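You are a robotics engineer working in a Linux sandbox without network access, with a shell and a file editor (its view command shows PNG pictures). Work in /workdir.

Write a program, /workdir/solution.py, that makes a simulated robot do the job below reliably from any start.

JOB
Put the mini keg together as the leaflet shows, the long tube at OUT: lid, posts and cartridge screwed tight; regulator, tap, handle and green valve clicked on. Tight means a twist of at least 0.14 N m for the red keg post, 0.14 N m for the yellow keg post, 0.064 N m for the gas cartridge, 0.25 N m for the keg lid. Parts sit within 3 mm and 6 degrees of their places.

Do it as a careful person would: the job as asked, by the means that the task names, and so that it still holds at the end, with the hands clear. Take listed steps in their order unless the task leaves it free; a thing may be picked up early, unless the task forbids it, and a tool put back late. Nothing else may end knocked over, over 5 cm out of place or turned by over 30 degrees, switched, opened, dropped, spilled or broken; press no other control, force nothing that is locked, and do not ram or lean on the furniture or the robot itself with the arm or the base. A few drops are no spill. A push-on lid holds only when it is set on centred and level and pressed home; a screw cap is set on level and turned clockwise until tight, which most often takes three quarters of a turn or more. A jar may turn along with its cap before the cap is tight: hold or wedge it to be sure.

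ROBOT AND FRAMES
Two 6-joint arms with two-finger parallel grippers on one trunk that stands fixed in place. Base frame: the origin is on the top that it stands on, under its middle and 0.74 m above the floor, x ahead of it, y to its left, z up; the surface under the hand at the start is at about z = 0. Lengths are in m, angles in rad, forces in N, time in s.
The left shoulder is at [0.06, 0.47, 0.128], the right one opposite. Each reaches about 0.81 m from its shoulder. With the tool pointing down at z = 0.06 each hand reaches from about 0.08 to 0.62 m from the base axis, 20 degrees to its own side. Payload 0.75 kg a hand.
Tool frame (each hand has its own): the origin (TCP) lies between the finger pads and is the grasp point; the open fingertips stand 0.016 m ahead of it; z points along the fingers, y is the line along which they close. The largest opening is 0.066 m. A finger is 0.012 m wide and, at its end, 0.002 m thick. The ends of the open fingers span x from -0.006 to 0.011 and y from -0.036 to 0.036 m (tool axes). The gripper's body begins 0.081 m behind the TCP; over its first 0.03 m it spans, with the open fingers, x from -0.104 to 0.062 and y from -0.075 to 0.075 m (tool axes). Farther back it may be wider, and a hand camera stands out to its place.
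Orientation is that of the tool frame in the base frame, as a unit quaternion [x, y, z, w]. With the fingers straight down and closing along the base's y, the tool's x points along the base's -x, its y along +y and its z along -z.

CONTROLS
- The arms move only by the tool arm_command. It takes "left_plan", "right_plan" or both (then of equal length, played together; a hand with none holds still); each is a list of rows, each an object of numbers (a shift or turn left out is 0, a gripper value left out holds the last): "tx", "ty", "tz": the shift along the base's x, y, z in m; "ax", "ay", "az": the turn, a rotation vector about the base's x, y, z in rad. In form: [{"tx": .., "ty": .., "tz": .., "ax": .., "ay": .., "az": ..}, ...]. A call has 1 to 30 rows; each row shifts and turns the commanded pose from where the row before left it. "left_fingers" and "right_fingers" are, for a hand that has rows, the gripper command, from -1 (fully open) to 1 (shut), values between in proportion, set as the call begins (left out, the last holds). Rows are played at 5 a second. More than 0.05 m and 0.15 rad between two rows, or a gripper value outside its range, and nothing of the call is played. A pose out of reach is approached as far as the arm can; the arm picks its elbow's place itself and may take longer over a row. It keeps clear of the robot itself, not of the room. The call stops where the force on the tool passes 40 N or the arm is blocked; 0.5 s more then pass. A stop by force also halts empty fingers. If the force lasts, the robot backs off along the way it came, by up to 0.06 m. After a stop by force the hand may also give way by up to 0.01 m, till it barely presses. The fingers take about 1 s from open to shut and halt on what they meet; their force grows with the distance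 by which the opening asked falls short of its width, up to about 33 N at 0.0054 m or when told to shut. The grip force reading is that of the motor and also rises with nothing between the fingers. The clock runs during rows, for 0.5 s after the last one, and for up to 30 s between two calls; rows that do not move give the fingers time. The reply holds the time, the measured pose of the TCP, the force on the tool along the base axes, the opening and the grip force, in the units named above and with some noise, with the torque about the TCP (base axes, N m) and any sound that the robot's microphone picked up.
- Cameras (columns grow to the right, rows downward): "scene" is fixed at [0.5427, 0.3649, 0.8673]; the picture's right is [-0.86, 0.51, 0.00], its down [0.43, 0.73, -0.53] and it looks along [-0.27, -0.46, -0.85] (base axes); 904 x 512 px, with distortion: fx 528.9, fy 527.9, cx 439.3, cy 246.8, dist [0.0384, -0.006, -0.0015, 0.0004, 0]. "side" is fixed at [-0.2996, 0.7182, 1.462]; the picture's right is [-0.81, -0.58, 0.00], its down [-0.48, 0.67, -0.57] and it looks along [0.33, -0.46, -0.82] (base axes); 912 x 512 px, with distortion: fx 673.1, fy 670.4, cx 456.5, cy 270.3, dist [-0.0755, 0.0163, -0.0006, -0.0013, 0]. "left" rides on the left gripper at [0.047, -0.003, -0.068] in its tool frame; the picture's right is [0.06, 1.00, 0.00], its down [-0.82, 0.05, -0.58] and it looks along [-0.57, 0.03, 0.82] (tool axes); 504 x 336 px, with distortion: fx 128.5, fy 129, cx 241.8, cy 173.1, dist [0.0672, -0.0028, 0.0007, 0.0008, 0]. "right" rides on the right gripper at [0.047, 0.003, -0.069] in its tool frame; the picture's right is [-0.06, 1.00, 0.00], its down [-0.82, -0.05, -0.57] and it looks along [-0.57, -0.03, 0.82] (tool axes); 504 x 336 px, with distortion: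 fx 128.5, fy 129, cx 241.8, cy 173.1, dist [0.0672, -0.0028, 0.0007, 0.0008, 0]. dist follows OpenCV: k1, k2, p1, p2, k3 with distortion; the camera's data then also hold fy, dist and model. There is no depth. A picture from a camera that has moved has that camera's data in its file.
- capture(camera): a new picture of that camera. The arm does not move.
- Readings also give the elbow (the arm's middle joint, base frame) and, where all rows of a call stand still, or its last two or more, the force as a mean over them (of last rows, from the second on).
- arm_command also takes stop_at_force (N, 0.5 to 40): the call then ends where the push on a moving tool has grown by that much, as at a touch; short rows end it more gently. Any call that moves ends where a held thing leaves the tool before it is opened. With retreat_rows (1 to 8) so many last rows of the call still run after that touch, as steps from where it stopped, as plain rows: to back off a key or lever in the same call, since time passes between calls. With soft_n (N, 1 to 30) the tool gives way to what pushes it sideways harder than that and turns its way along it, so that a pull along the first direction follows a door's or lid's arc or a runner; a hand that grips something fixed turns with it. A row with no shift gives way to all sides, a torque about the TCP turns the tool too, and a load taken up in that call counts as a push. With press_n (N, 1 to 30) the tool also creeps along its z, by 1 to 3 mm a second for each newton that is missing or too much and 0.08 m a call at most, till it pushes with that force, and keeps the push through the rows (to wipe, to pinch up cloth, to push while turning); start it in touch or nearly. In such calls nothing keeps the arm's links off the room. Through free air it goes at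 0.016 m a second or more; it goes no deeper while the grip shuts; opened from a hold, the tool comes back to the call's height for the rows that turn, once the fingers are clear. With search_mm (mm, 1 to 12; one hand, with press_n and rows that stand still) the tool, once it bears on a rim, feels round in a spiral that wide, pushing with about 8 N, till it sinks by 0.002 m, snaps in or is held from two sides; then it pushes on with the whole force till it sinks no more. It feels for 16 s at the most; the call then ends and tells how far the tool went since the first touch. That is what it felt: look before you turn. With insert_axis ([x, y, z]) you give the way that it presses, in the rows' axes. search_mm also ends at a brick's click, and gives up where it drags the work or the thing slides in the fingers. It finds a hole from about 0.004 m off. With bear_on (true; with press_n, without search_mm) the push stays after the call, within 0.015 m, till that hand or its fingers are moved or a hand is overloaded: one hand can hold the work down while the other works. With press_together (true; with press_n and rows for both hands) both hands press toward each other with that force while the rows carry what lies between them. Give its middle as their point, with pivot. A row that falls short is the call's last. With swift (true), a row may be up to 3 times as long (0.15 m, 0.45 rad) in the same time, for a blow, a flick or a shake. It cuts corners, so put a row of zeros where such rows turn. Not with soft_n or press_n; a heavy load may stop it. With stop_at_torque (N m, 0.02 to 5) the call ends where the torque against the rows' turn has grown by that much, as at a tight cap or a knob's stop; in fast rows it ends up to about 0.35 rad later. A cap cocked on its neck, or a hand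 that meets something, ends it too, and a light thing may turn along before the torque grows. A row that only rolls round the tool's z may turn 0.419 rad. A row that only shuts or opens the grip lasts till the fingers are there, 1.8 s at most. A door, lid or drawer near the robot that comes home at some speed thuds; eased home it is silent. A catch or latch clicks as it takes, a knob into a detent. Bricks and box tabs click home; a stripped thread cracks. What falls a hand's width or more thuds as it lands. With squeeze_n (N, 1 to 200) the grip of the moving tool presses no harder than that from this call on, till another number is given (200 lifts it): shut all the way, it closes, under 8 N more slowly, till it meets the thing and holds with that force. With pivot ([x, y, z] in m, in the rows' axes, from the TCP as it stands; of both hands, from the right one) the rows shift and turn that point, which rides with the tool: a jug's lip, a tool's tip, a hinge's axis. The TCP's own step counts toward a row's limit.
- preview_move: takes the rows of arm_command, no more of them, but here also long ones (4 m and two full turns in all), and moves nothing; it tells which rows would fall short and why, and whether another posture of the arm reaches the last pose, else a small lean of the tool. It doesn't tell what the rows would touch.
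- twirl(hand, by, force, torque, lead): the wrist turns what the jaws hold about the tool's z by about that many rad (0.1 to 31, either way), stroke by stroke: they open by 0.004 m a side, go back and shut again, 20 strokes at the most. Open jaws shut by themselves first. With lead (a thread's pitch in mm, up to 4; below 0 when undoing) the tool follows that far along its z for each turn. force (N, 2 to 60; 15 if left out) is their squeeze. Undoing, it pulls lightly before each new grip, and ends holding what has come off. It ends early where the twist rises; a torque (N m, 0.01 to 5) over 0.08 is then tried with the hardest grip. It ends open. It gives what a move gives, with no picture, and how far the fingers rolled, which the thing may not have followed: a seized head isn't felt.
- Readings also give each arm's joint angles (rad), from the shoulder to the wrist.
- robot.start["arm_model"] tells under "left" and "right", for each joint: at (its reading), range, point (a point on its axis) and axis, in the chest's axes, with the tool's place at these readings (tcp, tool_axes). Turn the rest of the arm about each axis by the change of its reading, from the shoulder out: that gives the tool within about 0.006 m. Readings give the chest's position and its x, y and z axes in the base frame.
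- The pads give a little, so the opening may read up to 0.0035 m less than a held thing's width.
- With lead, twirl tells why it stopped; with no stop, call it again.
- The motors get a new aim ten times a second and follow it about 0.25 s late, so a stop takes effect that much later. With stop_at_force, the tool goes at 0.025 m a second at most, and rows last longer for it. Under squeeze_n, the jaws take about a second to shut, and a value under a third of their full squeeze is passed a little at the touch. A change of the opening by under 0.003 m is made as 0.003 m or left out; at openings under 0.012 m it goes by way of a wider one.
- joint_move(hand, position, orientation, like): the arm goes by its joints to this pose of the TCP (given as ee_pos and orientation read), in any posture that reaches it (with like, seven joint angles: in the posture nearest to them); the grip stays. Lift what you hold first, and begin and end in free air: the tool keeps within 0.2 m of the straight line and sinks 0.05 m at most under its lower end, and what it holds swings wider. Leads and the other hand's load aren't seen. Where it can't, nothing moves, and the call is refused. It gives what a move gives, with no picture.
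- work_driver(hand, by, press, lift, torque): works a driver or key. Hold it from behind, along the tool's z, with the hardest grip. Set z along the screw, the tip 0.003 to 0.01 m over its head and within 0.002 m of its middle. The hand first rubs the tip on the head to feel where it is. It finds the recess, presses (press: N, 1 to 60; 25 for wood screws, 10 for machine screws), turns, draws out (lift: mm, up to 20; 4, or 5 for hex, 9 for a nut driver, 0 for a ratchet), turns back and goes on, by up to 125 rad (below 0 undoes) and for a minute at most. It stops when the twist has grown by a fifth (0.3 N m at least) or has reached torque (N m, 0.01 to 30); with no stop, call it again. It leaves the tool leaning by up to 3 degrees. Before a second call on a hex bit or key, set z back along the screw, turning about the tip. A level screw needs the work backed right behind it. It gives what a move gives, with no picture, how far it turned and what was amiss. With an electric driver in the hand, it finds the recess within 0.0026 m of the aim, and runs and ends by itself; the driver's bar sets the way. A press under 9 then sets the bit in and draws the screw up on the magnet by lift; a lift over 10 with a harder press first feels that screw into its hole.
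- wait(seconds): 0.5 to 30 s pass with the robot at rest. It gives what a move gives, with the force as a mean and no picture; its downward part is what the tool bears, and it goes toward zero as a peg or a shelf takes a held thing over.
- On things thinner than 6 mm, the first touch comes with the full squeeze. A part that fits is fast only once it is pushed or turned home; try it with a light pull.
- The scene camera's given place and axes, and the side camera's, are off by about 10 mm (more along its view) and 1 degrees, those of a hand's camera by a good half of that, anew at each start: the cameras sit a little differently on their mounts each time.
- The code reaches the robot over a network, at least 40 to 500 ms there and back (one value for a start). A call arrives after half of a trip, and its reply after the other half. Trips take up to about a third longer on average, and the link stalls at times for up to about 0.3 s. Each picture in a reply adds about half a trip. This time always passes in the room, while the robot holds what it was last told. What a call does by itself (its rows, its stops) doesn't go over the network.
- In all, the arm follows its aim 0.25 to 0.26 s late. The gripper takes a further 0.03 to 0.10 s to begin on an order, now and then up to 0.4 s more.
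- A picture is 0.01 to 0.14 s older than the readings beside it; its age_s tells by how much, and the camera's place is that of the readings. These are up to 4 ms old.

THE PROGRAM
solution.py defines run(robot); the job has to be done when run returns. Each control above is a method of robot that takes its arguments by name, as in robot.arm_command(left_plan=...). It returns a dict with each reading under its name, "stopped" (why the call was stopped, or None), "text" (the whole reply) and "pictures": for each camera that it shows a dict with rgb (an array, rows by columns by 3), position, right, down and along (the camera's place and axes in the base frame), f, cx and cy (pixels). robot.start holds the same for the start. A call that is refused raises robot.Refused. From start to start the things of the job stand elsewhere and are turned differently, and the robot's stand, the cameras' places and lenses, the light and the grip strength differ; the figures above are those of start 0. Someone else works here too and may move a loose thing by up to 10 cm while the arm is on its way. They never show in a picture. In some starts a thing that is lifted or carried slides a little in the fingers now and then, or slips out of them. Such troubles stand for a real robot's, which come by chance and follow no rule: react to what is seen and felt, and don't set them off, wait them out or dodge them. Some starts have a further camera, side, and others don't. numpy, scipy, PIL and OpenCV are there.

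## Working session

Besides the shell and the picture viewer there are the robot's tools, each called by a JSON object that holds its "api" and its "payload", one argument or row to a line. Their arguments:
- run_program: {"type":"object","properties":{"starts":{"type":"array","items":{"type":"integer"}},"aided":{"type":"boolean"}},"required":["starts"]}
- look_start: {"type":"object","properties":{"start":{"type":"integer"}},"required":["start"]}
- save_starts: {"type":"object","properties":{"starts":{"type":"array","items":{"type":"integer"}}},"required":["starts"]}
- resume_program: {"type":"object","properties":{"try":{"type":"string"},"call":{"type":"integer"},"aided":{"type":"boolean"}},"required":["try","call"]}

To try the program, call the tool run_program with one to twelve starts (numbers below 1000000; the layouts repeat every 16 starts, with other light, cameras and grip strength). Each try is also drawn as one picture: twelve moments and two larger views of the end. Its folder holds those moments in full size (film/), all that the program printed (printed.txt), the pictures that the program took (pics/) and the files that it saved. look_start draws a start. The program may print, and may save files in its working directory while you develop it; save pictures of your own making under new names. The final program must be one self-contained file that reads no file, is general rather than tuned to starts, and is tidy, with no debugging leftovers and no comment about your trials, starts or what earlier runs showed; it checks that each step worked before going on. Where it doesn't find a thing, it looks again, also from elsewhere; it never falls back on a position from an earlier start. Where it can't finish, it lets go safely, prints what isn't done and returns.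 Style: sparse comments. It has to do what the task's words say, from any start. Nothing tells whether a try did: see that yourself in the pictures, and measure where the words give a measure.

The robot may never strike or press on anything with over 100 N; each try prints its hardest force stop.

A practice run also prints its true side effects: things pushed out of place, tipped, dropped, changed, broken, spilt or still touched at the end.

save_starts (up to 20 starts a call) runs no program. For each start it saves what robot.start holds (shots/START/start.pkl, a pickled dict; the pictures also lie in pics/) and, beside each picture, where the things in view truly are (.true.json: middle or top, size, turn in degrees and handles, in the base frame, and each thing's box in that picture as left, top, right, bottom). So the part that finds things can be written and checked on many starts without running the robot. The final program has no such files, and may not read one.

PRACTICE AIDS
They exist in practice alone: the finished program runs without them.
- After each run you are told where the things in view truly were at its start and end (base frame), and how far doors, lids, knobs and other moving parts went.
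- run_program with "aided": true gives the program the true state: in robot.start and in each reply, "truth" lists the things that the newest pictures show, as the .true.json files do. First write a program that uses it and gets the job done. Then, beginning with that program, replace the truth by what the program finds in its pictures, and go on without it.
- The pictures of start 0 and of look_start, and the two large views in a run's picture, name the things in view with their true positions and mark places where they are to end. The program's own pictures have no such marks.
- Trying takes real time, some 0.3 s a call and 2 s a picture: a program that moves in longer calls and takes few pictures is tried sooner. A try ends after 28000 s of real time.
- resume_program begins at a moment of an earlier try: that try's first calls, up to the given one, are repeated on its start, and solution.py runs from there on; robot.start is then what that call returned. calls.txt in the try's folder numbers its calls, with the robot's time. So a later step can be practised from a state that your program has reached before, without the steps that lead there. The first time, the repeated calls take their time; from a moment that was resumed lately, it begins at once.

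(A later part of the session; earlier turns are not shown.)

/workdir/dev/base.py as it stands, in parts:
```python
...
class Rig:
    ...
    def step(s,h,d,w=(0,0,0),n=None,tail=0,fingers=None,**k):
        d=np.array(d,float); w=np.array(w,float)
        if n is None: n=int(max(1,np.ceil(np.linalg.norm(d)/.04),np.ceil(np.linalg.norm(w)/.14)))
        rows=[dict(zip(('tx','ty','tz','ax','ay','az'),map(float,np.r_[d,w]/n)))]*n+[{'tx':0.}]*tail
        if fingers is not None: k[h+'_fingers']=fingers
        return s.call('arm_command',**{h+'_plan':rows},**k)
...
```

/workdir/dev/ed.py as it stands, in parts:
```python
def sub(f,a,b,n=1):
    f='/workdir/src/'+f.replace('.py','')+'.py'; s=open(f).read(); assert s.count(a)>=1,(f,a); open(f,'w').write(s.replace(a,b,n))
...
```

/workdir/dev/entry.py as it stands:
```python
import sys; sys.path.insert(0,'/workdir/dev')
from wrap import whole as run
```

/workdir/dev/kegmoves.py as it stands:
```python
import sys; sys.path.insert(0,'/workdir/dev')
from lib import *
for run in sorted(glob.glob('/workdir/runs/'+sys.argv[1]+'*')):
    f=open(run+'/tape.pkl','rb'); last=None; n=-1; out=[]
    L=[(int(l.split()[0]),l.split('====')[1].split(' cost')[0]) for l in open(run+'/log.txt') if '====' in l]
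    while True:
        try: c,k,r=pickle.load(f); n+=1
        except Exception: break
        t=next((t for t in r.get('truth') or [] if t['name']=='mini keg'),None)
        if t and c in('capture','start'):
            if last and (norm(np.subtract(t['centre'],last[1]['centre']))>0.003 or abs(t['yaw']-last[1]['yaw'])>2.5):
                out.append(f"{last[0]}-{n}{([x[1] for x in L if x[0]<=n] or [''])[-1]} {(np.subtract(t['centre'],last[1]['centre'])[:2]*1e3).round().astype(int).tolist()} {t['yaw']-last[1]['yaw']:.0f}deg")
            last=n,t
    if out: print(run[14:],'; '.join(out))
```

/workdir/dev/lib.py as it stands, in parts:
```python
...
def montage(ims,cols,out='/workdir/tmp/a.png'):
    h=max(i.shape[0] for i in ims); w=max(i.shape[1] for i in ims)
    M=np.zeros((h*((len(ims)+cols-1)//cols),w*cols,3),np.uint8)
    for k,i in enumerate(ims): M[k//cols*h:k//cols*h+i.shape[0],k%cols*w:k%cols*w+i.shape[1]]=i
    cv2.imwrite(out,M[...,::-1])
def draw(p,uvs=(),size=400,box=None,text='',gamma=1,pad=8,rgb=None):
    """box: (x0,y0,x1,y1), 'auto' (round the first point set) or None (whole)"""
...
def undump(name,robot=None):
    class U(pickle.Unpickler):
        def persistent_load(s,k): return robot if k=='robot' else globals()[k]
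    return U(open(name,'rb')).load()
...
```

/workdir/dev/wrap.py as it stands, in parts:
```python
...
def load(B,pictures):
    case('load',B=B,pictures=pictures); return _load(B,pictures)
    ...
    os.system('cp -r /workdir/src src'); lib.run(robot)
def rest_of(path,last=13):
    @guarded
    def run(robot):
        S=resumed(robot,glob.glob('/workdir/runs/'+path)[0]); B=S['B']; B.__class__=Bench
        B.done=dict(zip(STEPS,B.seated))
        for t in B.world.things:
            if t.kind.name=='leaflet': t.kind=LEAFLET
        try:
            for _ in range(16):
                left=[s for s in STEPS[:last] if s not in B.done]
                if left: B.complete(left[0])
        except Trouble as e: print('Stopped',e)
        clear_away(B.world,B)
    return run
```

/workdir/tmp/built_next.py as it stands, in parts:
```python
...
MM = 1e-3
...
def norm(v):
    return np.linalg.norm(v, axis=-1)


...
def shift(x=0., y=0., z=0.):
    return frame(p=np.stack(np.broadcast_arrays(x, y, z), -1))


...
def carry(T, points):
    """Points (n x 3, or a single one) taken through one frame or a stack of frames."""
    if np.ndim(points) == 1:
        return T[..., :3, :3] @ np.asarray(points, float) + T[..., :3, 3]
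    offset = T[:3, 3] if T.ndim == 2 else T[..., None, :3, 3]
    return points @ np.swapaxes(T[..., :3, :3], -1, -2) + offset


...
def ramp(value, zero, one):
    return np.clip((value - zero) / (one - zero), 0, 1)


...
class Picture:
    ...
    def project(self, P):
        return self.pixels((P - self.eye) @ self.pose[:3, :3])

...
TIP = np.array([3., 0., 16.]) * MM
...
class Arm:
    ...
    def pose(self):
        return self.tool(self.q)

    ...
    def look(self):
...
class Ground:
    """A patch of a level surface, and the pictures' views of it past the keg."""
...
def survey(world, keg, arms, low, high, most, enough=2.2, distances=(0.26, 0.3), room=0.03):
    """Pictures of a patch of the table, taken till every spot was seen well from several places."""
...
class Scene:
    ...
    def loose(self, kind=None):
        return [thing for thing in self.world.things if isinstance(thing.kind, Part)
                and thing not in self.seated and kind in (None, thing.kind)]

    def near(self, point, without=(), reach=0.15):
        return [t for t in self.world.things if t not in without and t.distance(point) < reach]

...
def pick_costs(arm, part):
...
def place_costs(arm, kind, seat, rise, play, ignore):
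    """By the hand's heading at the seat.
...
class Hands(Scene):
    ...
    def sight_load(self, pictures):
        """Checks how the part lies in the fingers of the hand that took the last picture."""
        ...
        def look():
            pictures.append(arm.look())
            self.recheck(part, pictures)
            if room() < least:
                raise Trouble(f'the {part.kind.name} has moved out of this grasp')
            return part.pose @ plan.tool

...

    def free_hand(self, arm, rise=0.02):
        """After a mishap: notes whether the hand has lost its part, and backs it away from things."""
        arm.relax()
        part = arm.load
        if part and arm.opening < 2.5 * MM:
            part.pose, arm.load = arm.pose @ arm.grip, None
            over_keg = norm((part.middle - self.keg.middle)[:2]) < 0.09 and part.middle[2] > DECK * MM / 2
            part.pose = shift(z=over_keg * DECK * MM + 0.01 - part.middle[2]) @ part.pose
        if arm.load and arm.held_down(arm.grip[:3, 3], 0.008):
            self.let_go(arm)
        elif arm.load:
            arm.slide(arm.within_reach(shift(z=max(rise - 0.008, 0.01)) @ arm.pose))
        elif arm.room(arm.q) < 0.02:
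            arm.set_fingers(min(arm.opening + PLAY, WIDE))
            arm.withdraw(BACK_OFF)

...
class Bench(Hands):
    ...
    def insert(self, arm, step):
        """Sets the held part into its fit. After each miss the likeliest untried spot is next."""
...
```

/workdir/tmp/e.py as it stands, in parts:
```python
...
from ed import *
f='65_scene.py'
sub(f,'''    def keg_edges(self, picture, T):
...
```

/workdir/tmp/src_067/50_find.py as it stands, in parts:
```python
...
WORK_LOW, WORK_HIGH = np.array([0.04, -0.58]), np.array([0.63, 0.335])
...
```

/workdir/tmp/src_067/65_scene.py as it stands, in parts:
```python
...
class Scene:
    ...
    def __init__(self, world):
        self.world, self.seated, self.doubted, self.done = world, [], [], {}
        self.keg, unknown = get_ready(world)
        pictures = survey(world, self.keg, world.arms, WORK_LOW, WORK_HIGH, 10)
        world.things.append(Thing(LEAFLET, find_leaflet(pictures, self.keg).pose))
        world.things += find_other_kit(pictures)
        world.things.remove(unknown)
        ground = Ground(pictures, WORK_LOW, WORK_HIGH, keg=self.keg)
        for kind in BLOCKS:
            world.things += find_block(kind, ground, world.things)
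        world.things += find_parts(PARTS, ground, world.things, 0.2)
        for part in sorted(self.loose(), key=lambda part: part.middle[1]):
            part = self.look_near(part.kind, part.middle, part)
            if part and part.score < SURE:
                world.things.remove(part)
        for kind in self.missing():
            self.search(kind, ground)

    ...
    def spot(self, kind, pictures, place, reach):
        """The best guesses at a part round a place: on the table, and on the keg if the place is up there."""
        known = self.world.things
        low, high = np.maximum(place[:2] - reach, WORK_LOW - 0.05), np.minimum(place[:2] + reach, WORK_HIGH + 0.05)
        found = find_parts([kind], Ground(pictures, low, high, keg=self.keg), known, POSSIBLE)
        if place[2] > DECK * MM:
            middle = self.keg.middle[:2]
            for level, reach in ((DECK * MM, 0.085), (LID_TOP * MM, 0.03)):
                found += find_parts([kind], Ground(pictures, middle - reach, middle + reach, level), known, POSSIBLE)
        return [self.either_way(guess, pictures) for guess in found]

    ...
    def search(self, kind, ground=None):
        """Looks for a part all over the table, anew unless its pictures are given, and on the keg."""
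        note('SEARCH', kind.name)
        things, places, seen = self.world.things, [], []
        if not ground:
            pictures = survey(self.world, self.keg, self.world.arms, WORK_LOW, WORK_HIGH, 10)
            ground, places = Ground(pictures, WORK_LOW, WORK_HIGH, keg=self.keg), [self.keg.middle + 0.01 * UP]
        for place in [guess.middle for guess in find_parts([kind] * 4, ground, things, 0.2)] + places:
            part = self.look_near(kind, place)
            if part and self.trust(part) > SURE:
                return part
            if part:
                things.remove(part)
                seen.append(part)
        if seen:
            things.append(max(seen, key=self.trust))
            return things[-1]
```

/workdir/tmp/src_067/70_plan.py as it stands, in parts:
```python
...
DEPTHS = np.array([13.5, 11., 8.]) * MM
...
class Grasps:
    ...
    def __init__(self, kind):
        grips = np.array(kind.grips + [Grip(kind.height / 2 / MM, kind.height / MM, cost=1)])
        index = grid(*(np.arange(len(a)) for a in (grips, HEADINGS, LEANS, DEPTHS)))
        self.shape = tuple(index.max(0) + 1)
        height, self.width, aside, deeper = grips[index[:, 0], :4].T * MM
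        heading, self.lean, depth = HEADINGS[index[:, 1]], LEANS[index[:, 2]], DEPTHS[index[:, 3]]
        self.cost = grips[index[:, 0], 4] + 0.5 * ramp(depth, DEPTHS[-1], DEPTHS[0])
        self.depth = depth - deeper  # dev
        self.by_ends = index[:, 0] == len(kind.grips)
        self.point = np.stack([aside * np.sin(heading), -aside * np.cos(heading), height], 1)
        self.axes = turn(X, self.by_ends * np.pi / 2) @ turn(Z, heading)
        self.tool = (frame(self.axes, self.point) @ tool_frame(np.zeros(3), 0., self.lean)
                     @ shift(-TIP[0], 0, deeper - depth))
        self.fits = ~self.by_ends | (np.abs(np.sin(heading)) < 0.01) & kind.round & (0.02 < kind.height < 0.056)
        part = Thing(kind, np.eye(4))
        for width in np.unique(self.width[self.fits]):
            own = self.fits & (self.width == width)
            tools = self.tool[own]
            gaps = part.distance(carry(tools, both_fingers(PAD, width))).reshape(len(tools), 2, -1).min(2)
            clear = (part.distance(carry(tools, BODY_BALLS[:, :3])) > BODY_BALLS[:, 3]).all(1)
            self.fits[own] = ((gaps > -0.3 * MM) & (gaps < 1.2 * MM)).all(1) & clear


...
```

```bash
cd /workdir; cat > tmp/depths.py <<'E'
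import sys; sys.path.insert(0,'/workdir/dev')
from lib import *
for run in sorted(glob.glob('/workdir/runs/073*')+glob.glob('/workdir/runs/066*')):
  for k in map(int,sys.argv[1].split(',')):
    f=f'{run}/state{k}.pkl'
    if not os.path.exists(f): continue
    S=undump(f); B=S['B']; step=STEPS[k]; kind=step.kind
    if not B.loose(kind): continue
    part=B.loose(kind)[0]; out=np.full((len(kind.grips),3),np.inf); lean=out.copy()
    seat=B.keg.pose@step.seat@shift(z=step.lift)
    for arm in B.world.arms:
        pl=place_costs(arm,kind,seat,step.clear-step.lift+.016,step.play,[part]); pk=pick_costs(arm,part)
        yc=(HEADINGS!=0)*(0. if kind.round else 15.); st=np.arange(24)
        tot=pk[:,:,None]+pl[:,None]+yc[st-st[:,None]][...,None,None]
        t=tot.min((1,2))[:len(kind.grips)]
        better=t.min(1)<out; lean=np.where(better,LEANS[t.argmin(1)]/DEG,lean); out=np.minimum(out,t.min(1))
    print(os.path.basename(run),kind.name,' | '.join(' '.join(f'{c:5.1f}@{l:4.0f}' for c,l in zip(a,b)) for a,b in zip(out,lean)))
E
timeout 580 python tmp/depths.py 7,8 2>&1 | cut -c1-220
```

```text
066_start100 red post   0.9@  30   1.0@ -15   4.9@  -7 |   0.9@  30   0.7@  30   0.4@  30
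066_start100 yellow post   2.2@  60   2.0@  60   1.9@  60 |   2.4@  68   2.2@  68   1.9@  68
066_start102 red post   3.4@  60   4.5@ -60   4.8@ -60 |   3.7@ -68   3.5@ -68   3.2@ -68
066_start102 yellow post   4.9@ -68   5.0@ -68   5.3@ -68 |   5.4@ -68   5.4@ -75   5.0@ -75
066_start103 red post   2.1@  60   1.9@  60   1.7@  60 |   2.0@  60   1.8@  60   1.6@  60
066_start103 yellow post   4.0@  68   4.9@  68   5.5@ -68 |   3.6@  68   3.8@  68   4.8@ -68
066_start104 red post   2.8@  60   2.9@  68   3.2@  68 |   5.5@  75   6.2@  75   6.1@  68
066_start104 yellow post   4.0@  52   8.5@  52   inf@ inf |   3.1@  60   4.0@  60   4.1@  45
066_start105 red post   inf@ inf   inf@ inf   inf@ inf |   inf@ inf   inf@ inf   inf@ inf
066_start105 yellow post   1.8@  52   1.6@  52   1.3@  52 |   1.8@  52   1.6@  52   1.3@  52
066_start106 red post   2.4@  52   2.5@  52   3.0@  52 |   2.1@  60   1.9@  60   1.7@  60
066_start106 yellow post   2.5@  52   2.3@  52   2.1@  52 |   2.4@  52   2.2@  52   2.0@  52
066_start107 red post   2.6@  45   2.8@  45   2.8@ -45 |   2.6@  68   2.5@  68   2.3@  68
066_start107 yellow post   0.5@   7   0.3@   7   1.5@   0 |   0.5@   7   0.3@   7   0.0@   7
066_start109 red post   2.1@  60   1.9@  60   1.8@  60 |   2.1@  60   1.9@  60   1.6@  60
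066_start109 yellow post   4.1@ -60   3.8@ -60   3.8@ -60 |   4.8@ -68   4.4@ -68   3.9@ -68
073_start120 red post   2.8@  60   3.2@  68   3.2@  68 |   5.5@  75   6.2@  75   6.3@  68
073_start120 yellow post   4.5@  60   8.4@  60   inf@ inf |   3.1@  52   3.4@  52   3.1@  45
073_start121 red post   inf@ inf   inf@ inf   inf@ inf |   inf@ inf   inf@ inf   inf@ inf
073_start121 yellow post   1.8@  52   1.6@  52   1.3@  52 |   1.8@  52   1.6@  52   1.3@  52
073_start128 red post  13.7@ -82  14.2@ -82  13.6@ -75 |  11.9@ -90  11.8@ -90  14.0@ -90
073_start128 yellow post   3.2@ -38   3.6@ -38   4.2@ -38 |   1.9@  45   1.9@ -38   1.7@ -38
073_start133 red post   6.2@ -68   9.2@ -68  22.4@  90 |   7.0@ -75   6.9@ -75  10.6@ -90
073_start133 yellow post   3.8@  68   6.3@  68   7.1@ -68 |   4.0@  68   4.3@  68   4.8@ -75
073_start134 red post   3.3@  60   4.5@ -60   4.7@ -60 |   3.8@ -68   3.5@ -68   3.3@ -68
073_start134 yellow post   4.9@ -68   5.0@ -68   5.3@ -68 |   5.4@ -68   5.4@ -75   5.0@ -75
```

```bash
cd /workdir; cp -r src tmp/src_073; sed -n '/^def resumed/,/^def [a-z]/p' dev/lib.py; cat src/50_find.py | sed -n 1,60p; grep -n SAVED runs/073_start121/log.txt | tail -2
```

```text
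def resumed(robot,path):
    S=undump(path,robot); w=S['w']; w.reading=robot.start; w.robot=robot; w.tried=[]; robot.n=S['n']; return S
def said(w): return [l for l in w.reading['text'].split('\n') if not l.startswith(('left','right','clock','chest'))]
# ---------------------------------------------------------------- finding things

WORK_LOW, WORK_HIGH = np.array([0.04, -0.58]), np.array([0.63, 0.335])
GAZE = unit(np.array([-0.27, 0., 1.]))


def peaks(score, count, apart):
    """Indices of the highest places of a map that lie apart by so many cells."""
    score, found = score.copy(), []
    for _ in range(count):
        i, j = np.unravel_index(score.argmax(), score.shape)
        found.append((i, j))
        score[max(i - apart, 0):i + apart + 1, max(j - apart, 0):j + apart + 1] = -np.inf
    return found


def disc_mean(image, inner, outer):
    r = norm(grid(span(outer, 1), span(outer, 1))).reshape(2 * round(outer) + 1, -1)
    kernel = ((r >= inner) & (r <= outer)).astype(np.float32)
    return cv2.filter2D(image.astype(np.float32), -1, kernel / kernel.sum())


def streaks(image, length):
    """Per cell: how much a map stands out along a thin bar of so many cells, at the bar's best yaw."""
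    side = span(length / 2 + 5, 1)
    cells, scores = grid(side, side, [0]).reshape(len(side), -1, 3), []
    for yaw in np.arange(0, np.pi, 2 / length):
        along, across, _ = np.moveaxis(np.abs(cells @ turn(Z, yaw)), -1, 0)
        gap = np.hypot(np.maximum(along - length / 2 + 1, 0), across)
        on, off = ramp(gap, 1.5, 0.5), (gap > 2.5) & (gap < 5)
        scores.append(cv2.filter2D(image.astype(np.float32), -1, on / on.sum() - off / off.sum()))
    return np.max(scores, axis=0)


def edges_of(kind, blockers=()):
    return lambda picture, T: edge_points(picture, kind.bodies, T, blockers)


def rim_of_keg(picture, T, spacing):
    return edge_points(picture, KEG.bodies[:1], T, spacing=spacing)


def fit_keg(picture, T, reaches):
    return Fit([picture], edges_of(KEG), T, KEG.middle, np.repeat([0.01, 0.06], 3), reaches)


def polished(picture, fit):
    """A poor fit of the keg may have caught the wrong rim, so it is tried again from nearby."""
    for step in np.random.default_rng(0).normal(size=(30, 6)) * [4 * MM, 4 * MM, 6 * MM, 0.05, 0.05, 0.03]:
        if fit.score < 0.5:
            other = fit_keg(picture, nudged(fit.pose, step, fit.about), (6, 4, 3, 2, 1.5))
            fit = other if other.score > fit.score else fit
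    return fit


def spot_keg(picture):
    """The keg in a picture whose camera may be some degrees off: by its deck, neck and labels."""
    xs, ys = np.arange(0.05, 0.65, 0.003), np.arange(-0.5, 0.35, 0.003)
    cells = np.c_[grid(xs, ys), np.full(len(xs) * len(ys), DECK * MM)].reshape(len(xs), -1, 3)
    uv = picture.project(cells)
323: 785 SAVED 8 t 1497.00
382: 922 SAVED 9 t 1747.90
```

```bash
cd /workdir; python - <<'E'
import sys; sys.path.insert(0,'dev')
from ed import *
sub('65_scene.py','''        self.world, self.seated, self.doubted, self.done = world, [], [], {}
''','''        self.world, self.seated, self.doubted, self.sought, self.done = world, [], [], [], {}
''')
sub('65_scene.py','''        low, high = np.maximum(place[:2] - reach, WORK_LOW - 0.05), np.minimum(place[:2] + reach, WORK_HIGH + 0.05)
''','''        low, high = np.maximum(place[:2] - reach, FAR_LOW), np.minimum(place[:2] + reach, FAR_HIGH)
''')
sub('65_scene.py','''        """Looks for a part all over the table, anew unless its pictures are given, and on the keg."""
''','''        """Looks for a part all over the table, anew unless its pictures are given, and on the keg.

        A second search goes on to the table's margins."""
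''')
sub('65_scene.py','''            pictures = survey(self.world, self.keg, self.world.arms, WORK_LOW, WORK_HIGH, 10)
            ground, places = Ground(pictures, WORK_LOW, WORK_HIGH, keg=self.keg), [self.keg.middle + 0.01 * UP]
''','''            low, high, most = (FAR_LOW, FAR_HIGH, 14) if kind in self.sought else (WORK_LOW, WORK_HIGH, 10)
            self.sought.append(kind)
            ground = Ground(survey(self.world, self.keg, self.world.arms, low, high, most), low, high, keg=self.keg)
            places = [self.keg.middle + 0.01 * UP]
''')
sub('50_find.py','''GAZE =''','''FAR_LOW, FAR_HIGH = np.array([0., -0.635]), np.array([0.69, 0.385])
GAZE =''')
sub('70_plan.py','''        self.cost = grips[index[:, 0], 4] + 0.5 * ramp(depth, DEPTHS[-1], DEPTHS[0])
''','''        # Held across its axis by the very tips, a thick round part may shoot out of the fingers.
        tipped = (depth > DEPTHS[1]) * np.sin(self.lean) ** 2 * ramp(self.width, 0.01, 0.025)
        self.cost = grips[index[:, 0], 4] + 0.5 * ramp(depth, DEPTHS[-1], DEPTHS[0]) + 2.5 * tipped
''')
E
sed -i "s/        B.done=dict(zip(STEPS,B.seated))/        B.done=dict(zip(STEPS,B.seated)); B.sought=getattr(B,'sought',[])+sought/; s/def rest_of(path,last=13):/def rest_of(path,last=13,sought=[]):/" dev/wrap.py
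cat > solution.py <<'E'
import sys; sys.path.insert(0,'/workdir/dev')
from wrap import *
run=rest_of('073_start121/state9.pkl',11,[REGULATOR])
E
```

```text
(no output)
```

{"api": "resume_program", "payload": {
  "try": "073_start121",
  "call": 941,
  "aided": true
}}

```text
start 121: the program ran to its end; ended at 2923 s after 451 calls; force stops 0; side effects: none; picture: runs/074_start121/film.png
truly, at the start (base frame, m): mini keg middle [0.346, -0.119, 0.063], turned -94.0 degrees; short dip tube middle [0.581, 0.184, 0.018], turned -46.0 degrees; long dip tube middle [0.407, 0.16, 0.057], turned -83.0 degrees; poppet valve middle [0.465, 0.015, 0.013], turned 80.0 degrees; poppet valve middle [0.489, 0.092, 0.013], turned 123.0 degrees; lid gasket middle [0.187, -0.392, 0.003], turned -43.0 degrees; keg lid middle [0.357, -0.401, 0.007], turned 29.0 degrees; relief valve middle [0.172, -0.233, 0.009], turned 41.0 degrees; red keg post middle [0.333, 0.022, 0.013], turned -84.0 degrees; yellow keg post middle [0.128, -0.176, 0.013], turned -39.0 degrees; gas regulator middle [0.186, -0.081, 0.014], turned -7.0 degrees; tap coupler middle [0.455, -0.466, 0.01], turned -3.0 degrees; tap handle middle [0.496, -0.144, 0.011], turned -32.0 degrees; gas cartridge middle [0.115, 0.087, 0.009], turned -164.0 degrees; pear brew jar middle [0.482, 0.532, 0.061], turned -90.0 degrees; white plug middle [0.399, 0.431, 0.006], turned -180.0 degrees
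truly, at the end (base frame, m): mini keg middle [0.345, -0.121, 0.063], turned -93.0 degrees; short dip tube middle [0.348, -0.063, 0.108], turned -98.0 degrees; long dip tube middle [0.342, -0.179, 0.073], turned -10.0 degrees; poppet valve middle [0.342, -0.179, 0.132], turned 106.0 degrees; poppet valve middle [0.348, -0.063, 0.132], turned 49.0 degrees; lid gasket middle [0.344, -0.121, 0.115], turned -139.0 degrees; keg lid middle [0.345, -0.121, 0.125], turned 74.0 degrees; relief valve middle [0.345, -0.121, 0.136], turned -46.0 degrees; red keg post middle [0.348, -0.063, 0.129], turned 171.0 degrees; yellow keg post middle [0.342, -0.178, 0.129], turned -40.0 degrees; gas regulator middle [0.632, -0.304, 0.017], turned 175.0 degrees; tap coupler middle [0.455, -0.466, 0.01], turned -3.0 degrees; tap handle middle [0.496, -0.144, 0.011], turned -32.0 degrees; gas cartridge middle [0.115, 0.087, 0.009], turned -164.0 degrees; white plug middle [0.359, 0.431, 0.006], turned -180.0 degrees; pear brew jar middle [0.482, 0.532, 0.061], turned -90.0 degrees
Stopped the regulator was not found
```

```bash
cd /workdir; grep -v " keg 0" runs/074_start121/log.txt | cut -c1-200 | head -20; cat > tmp/see.py <<'E'
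import sys; sys.path.insert(0,'/workdir/dev')
from lib import *
run=glob.glob('/workdir/runs/'+sys.argv[1]+'*')[0]; at=np.array([float(x) for x in sys.argv[2].split(',')])*MM
fs=sorted([f for f in glob.glob(run+'/pics/*.png')],key=lambda f:int(os.path.basename(f).split('_')[0]))[:int(sys.argv[3])]; L=[]
for f in fs:
    d=json.load(open(f[:-4]+'.json')); d['rgb']=cv2.imread(f)[...,::-1].copy(); d.setdefault('f',d.get('fx'))
    try: p=Picture(d)
    except Exception as e: continue
    c=p.project(at)
    if 0<c[0]<d['rgb'].shape[1] and 0<c[1]<d['rgb'].shape[0]: L.append((norm(p.eye-at),f,p,c))
L.sort(key=lambda x:x[0]); ims=[]
for dist,f,p,c in L[:8]:
    ims.append(draw(p,(),320,np.r_[c-50,c+50],os.path.basename(f)[:-4]+f' {dist:.2f}'))
montage(ims,4)
S=undump('/workdir/runs/073_start121/state9.pkl')
print([(t.kind.name,np.round(t.pose[:3,3]*1e3),np.round(np.arctan2(t.pose[1,0],t.pose[0,0])/DEG)) for t in S['w'].things if t.kind.name in('leaflet','other kit')])
E
python tmp/see.py 074 632,-304,17 45
```

```text
 922 ==== regulator left cost 22.82 lean -82.50 depth 8.00 at [0.0 0.0 11.0] yaw 180.00
 922 relay 3.92 1.03 right -97.50 [395.1 -327.2 17.3]
 923 TROUBLE out of reach
 934 look regulator [186.4 -82.5 15.6] NOTHING
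 934 SEARCH regulator
 986 look regulator [469.3 -457.2 15.5] NOTHING
 992 look regulator [344.3 -117.1 124.0] NOTHING
 998 sits regulator -0.36 0.65 3 [-0.0 0.2 0.0 53.5 -22.1 -18.5]
 998 TRUTH regulator [167.7 296.2 17.0] yaw 175.00 tilt 99 keg [345.0 -121.0 63.0] -93.00 0 
 998 TROUBLE the regulator was not found
1002 SEARCH regulator
1053 look regulator [524.8 271.5 11.7] NOTHING
1061 look regulator [344.4 -116.5 124.0] NOTHING
1067 sits regulator -0.37 0.67 3 [0.2 0.6 0.2 25.6 -3.5 3.7]
1067 TRUTH regulator [167.7 296.2 17.0] yaw 175.00 tilt 99 keg [345.0 -121.0 63.0] -93.00 0 
1067 TROUBLE the regulator was not found
1071 SEARCH regulator
1120 look regulator [344.0 -116.2 124.0] NOTHING
1126 sits regulator -0.37 0.68 3 [0.2 0.6 0.1 19.4 0.5 14.2]
1126 TRUTH regulator [167.7 296.2 17.0] yaw 175.00 tilt 99 keg [345.0 -121.0 63.0] -93.00 0 
[('leaflet', array([ 542., -104.,    6.]), np.float64(1.0)), ('other kit', array([518., 440.,   0.]), np.float64(0.0))]
```

View /workdir/tmp/a.png

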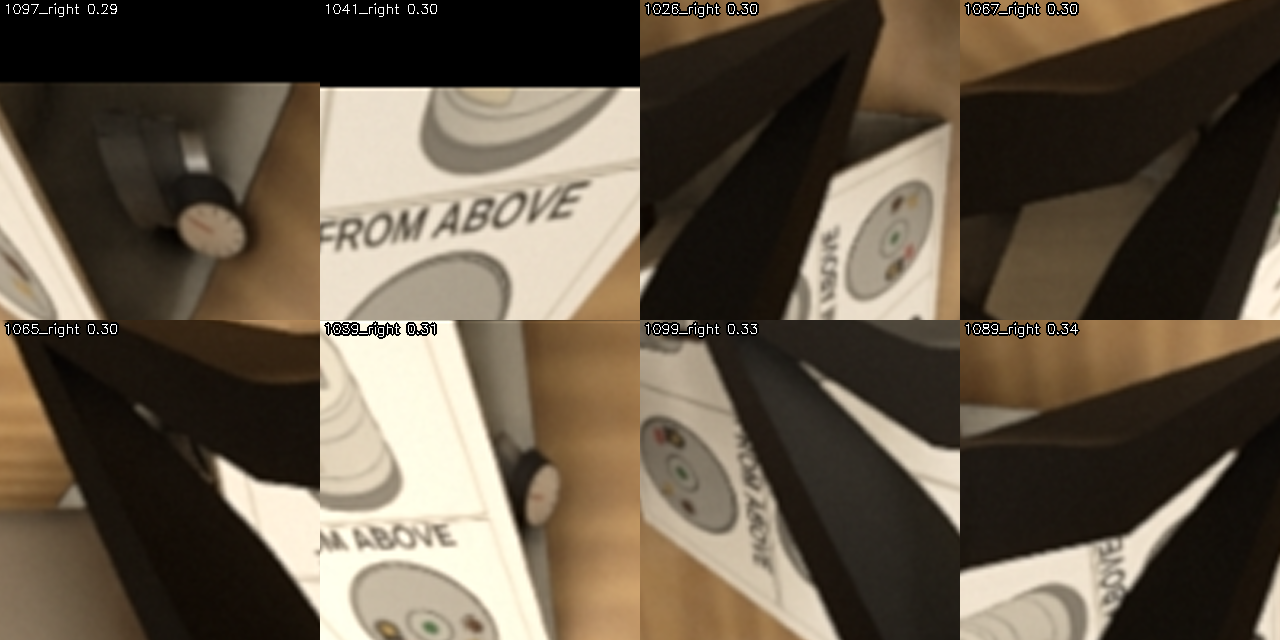

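```bash
cd /workdir; grep -E "HELD DOWN|UPWARD|square|look tap|SHORT|LOOK_FROM" runs/073*/log.txt | cut -c1-170 | sed 's#runs/073_start##; s#/log.txt##'; python dev/kegmoves.py 073 | cut -c1-200 | tail -20
```

```text
120: 103 look tap [407.8 -390.7 14.9] 0.45 0.33 [407.9 -391.1 15.1] -0.14 err [7, 10, 5] tilt 98
120: 317 SHORT [1.0 1.7 9.3] 13.00
120: 794 SHORT [0.3 1.1 4.3] 13.00
120: 961 square 2.06
121:  98 look tap [446.0 -467.7 15.0] 0.44 0.31 [445.6 -468.0 16.3] -0.14 err [-9, -2, 6] tilt 98
121: 217 SHORT [-0.1 -0.2 8.9] 13.00
121: 317 SHORT [1.2 2.1 9.1] 13.00
128: 124 look tap [156.6 -99.6 15.2] 0.44 0.36 [156.4 -99.2 16.0] -0.14 err [-19, -6, 6] tilt 98
128: 243 SHORT [1.0 0.2 -3.9] 13.00
128: 326 SHORT [0.4 0.8 10.0] 13.00
128: 336 SHORT [2.9 -1.8 3.2] 13.00
128: 897 SHORT [1.3 1.0 7.5] 13.00
128: 996 square 0.75
128:1190 SHORT [-2.5 3.0 -4.0] 13.00
133: 106 look tap [168.1 -321.4 14.9] 0.50 0.41 [168.6 -321.6 14.9] -0.14 err [-13, -4, 5] tilt 98
133: 317 SHORT [1.1 1.6 7.7] 13.00
133: 460 SHORT [-0.2 -1.7 5.5] 13.00
133: 877 SHORT [-0.0 1.1 -4.1] 13.00
133: 889 SHORT [1.7 3.7 0.1] 13.00
133: 896 SHORT [2.0 2.1 -3.5] 13.00
133: 903 SHORT [1.7 1.8 -3.2] 13.00
133: 929 SHORT [-0.2 -0.4 -4.5] 13.00
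133: 966 square -1.75
133:1097 SHORT [1.9 3.1 2.1] 13.00
133:1165 SHORT [-0.0 1.1 7.2] 13.00
134: 116 look tap [257.3 -369.5 16.0] 0.50 0.47 [257.7 -371.0 15.4] -0.14 err [2, 16, 5] tilt 98
134: 316 SHORT [1.1 1.8 8.4] 13.00
134: 768 SHORT [0.5 0.6 -5.0] 13.00
073_start134 754-776 yellow post right [13, 1] 8deg
```

```bash
cd /workdir; python - <<'E'
import sys; sys.path.insert(0,'dev')
from ed import *
sub('80_handle.py','''    def free_hand(self, arm, rise=0.02):
''','''    def has_lost(self, arm):
        """Whether the fingers are empty, or have shut on something else than their part."""
        if arm.opening < 2.5 * MM:
            return True
        return (abs(arm.opening - arm.plan.held) > 3 * MM and bool(self.near(carry(arm.pose, TIP), [arm.load], 0.01))
                and self.sight_load([arm.look()]).score < 0.25)

    def free_hand(self, arm, rise=0.02):
''')
sub('80_handle.py','''        if part and arm.opening < 2.5 * MM:
''','''        if part and self.has_lost(arm):
''')
E
python dev/build.py tmp/built_next.py; cp dev/entry.py solution.py; cat dev/smoke.py | head -30
```

```text
2649 lines; over 120: []
"""replays each step of a run with the present source until the calls part ways"""
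import sys; sys.path.insert(0,'/workdir/dev')
import lib,traceback
from lib import *
run=glob.glob('/workdir/runs/'+sys.argv[1]+'*')[0]; out='/workdir/tmp/smoke'; os.system(f'rm -rf {out}; mkdir -p {out}'); os.chdir(out)
lib.shown=lambda *a:None; lib.MISHAPS=Trouble
R=ROBOT[0]=Replay(run)
for k in map(int,sys.argv[2:]) if sys.argv[2:] else range(13):
    S=undump(f'{run}/state{k}.pkl',R); R.n=S['n']; S['w'].robot=R; B=S['B']; B.doubted=[]
    for p in B.seated: p.tight=True
    try: B.complete(STEPS[k]); print(k,'ok',R.n)
    except AssertionError as e: print(k,'parted',S['n'],e)
    except Exception: print(k,traceback.format_exc()[-500:])
```

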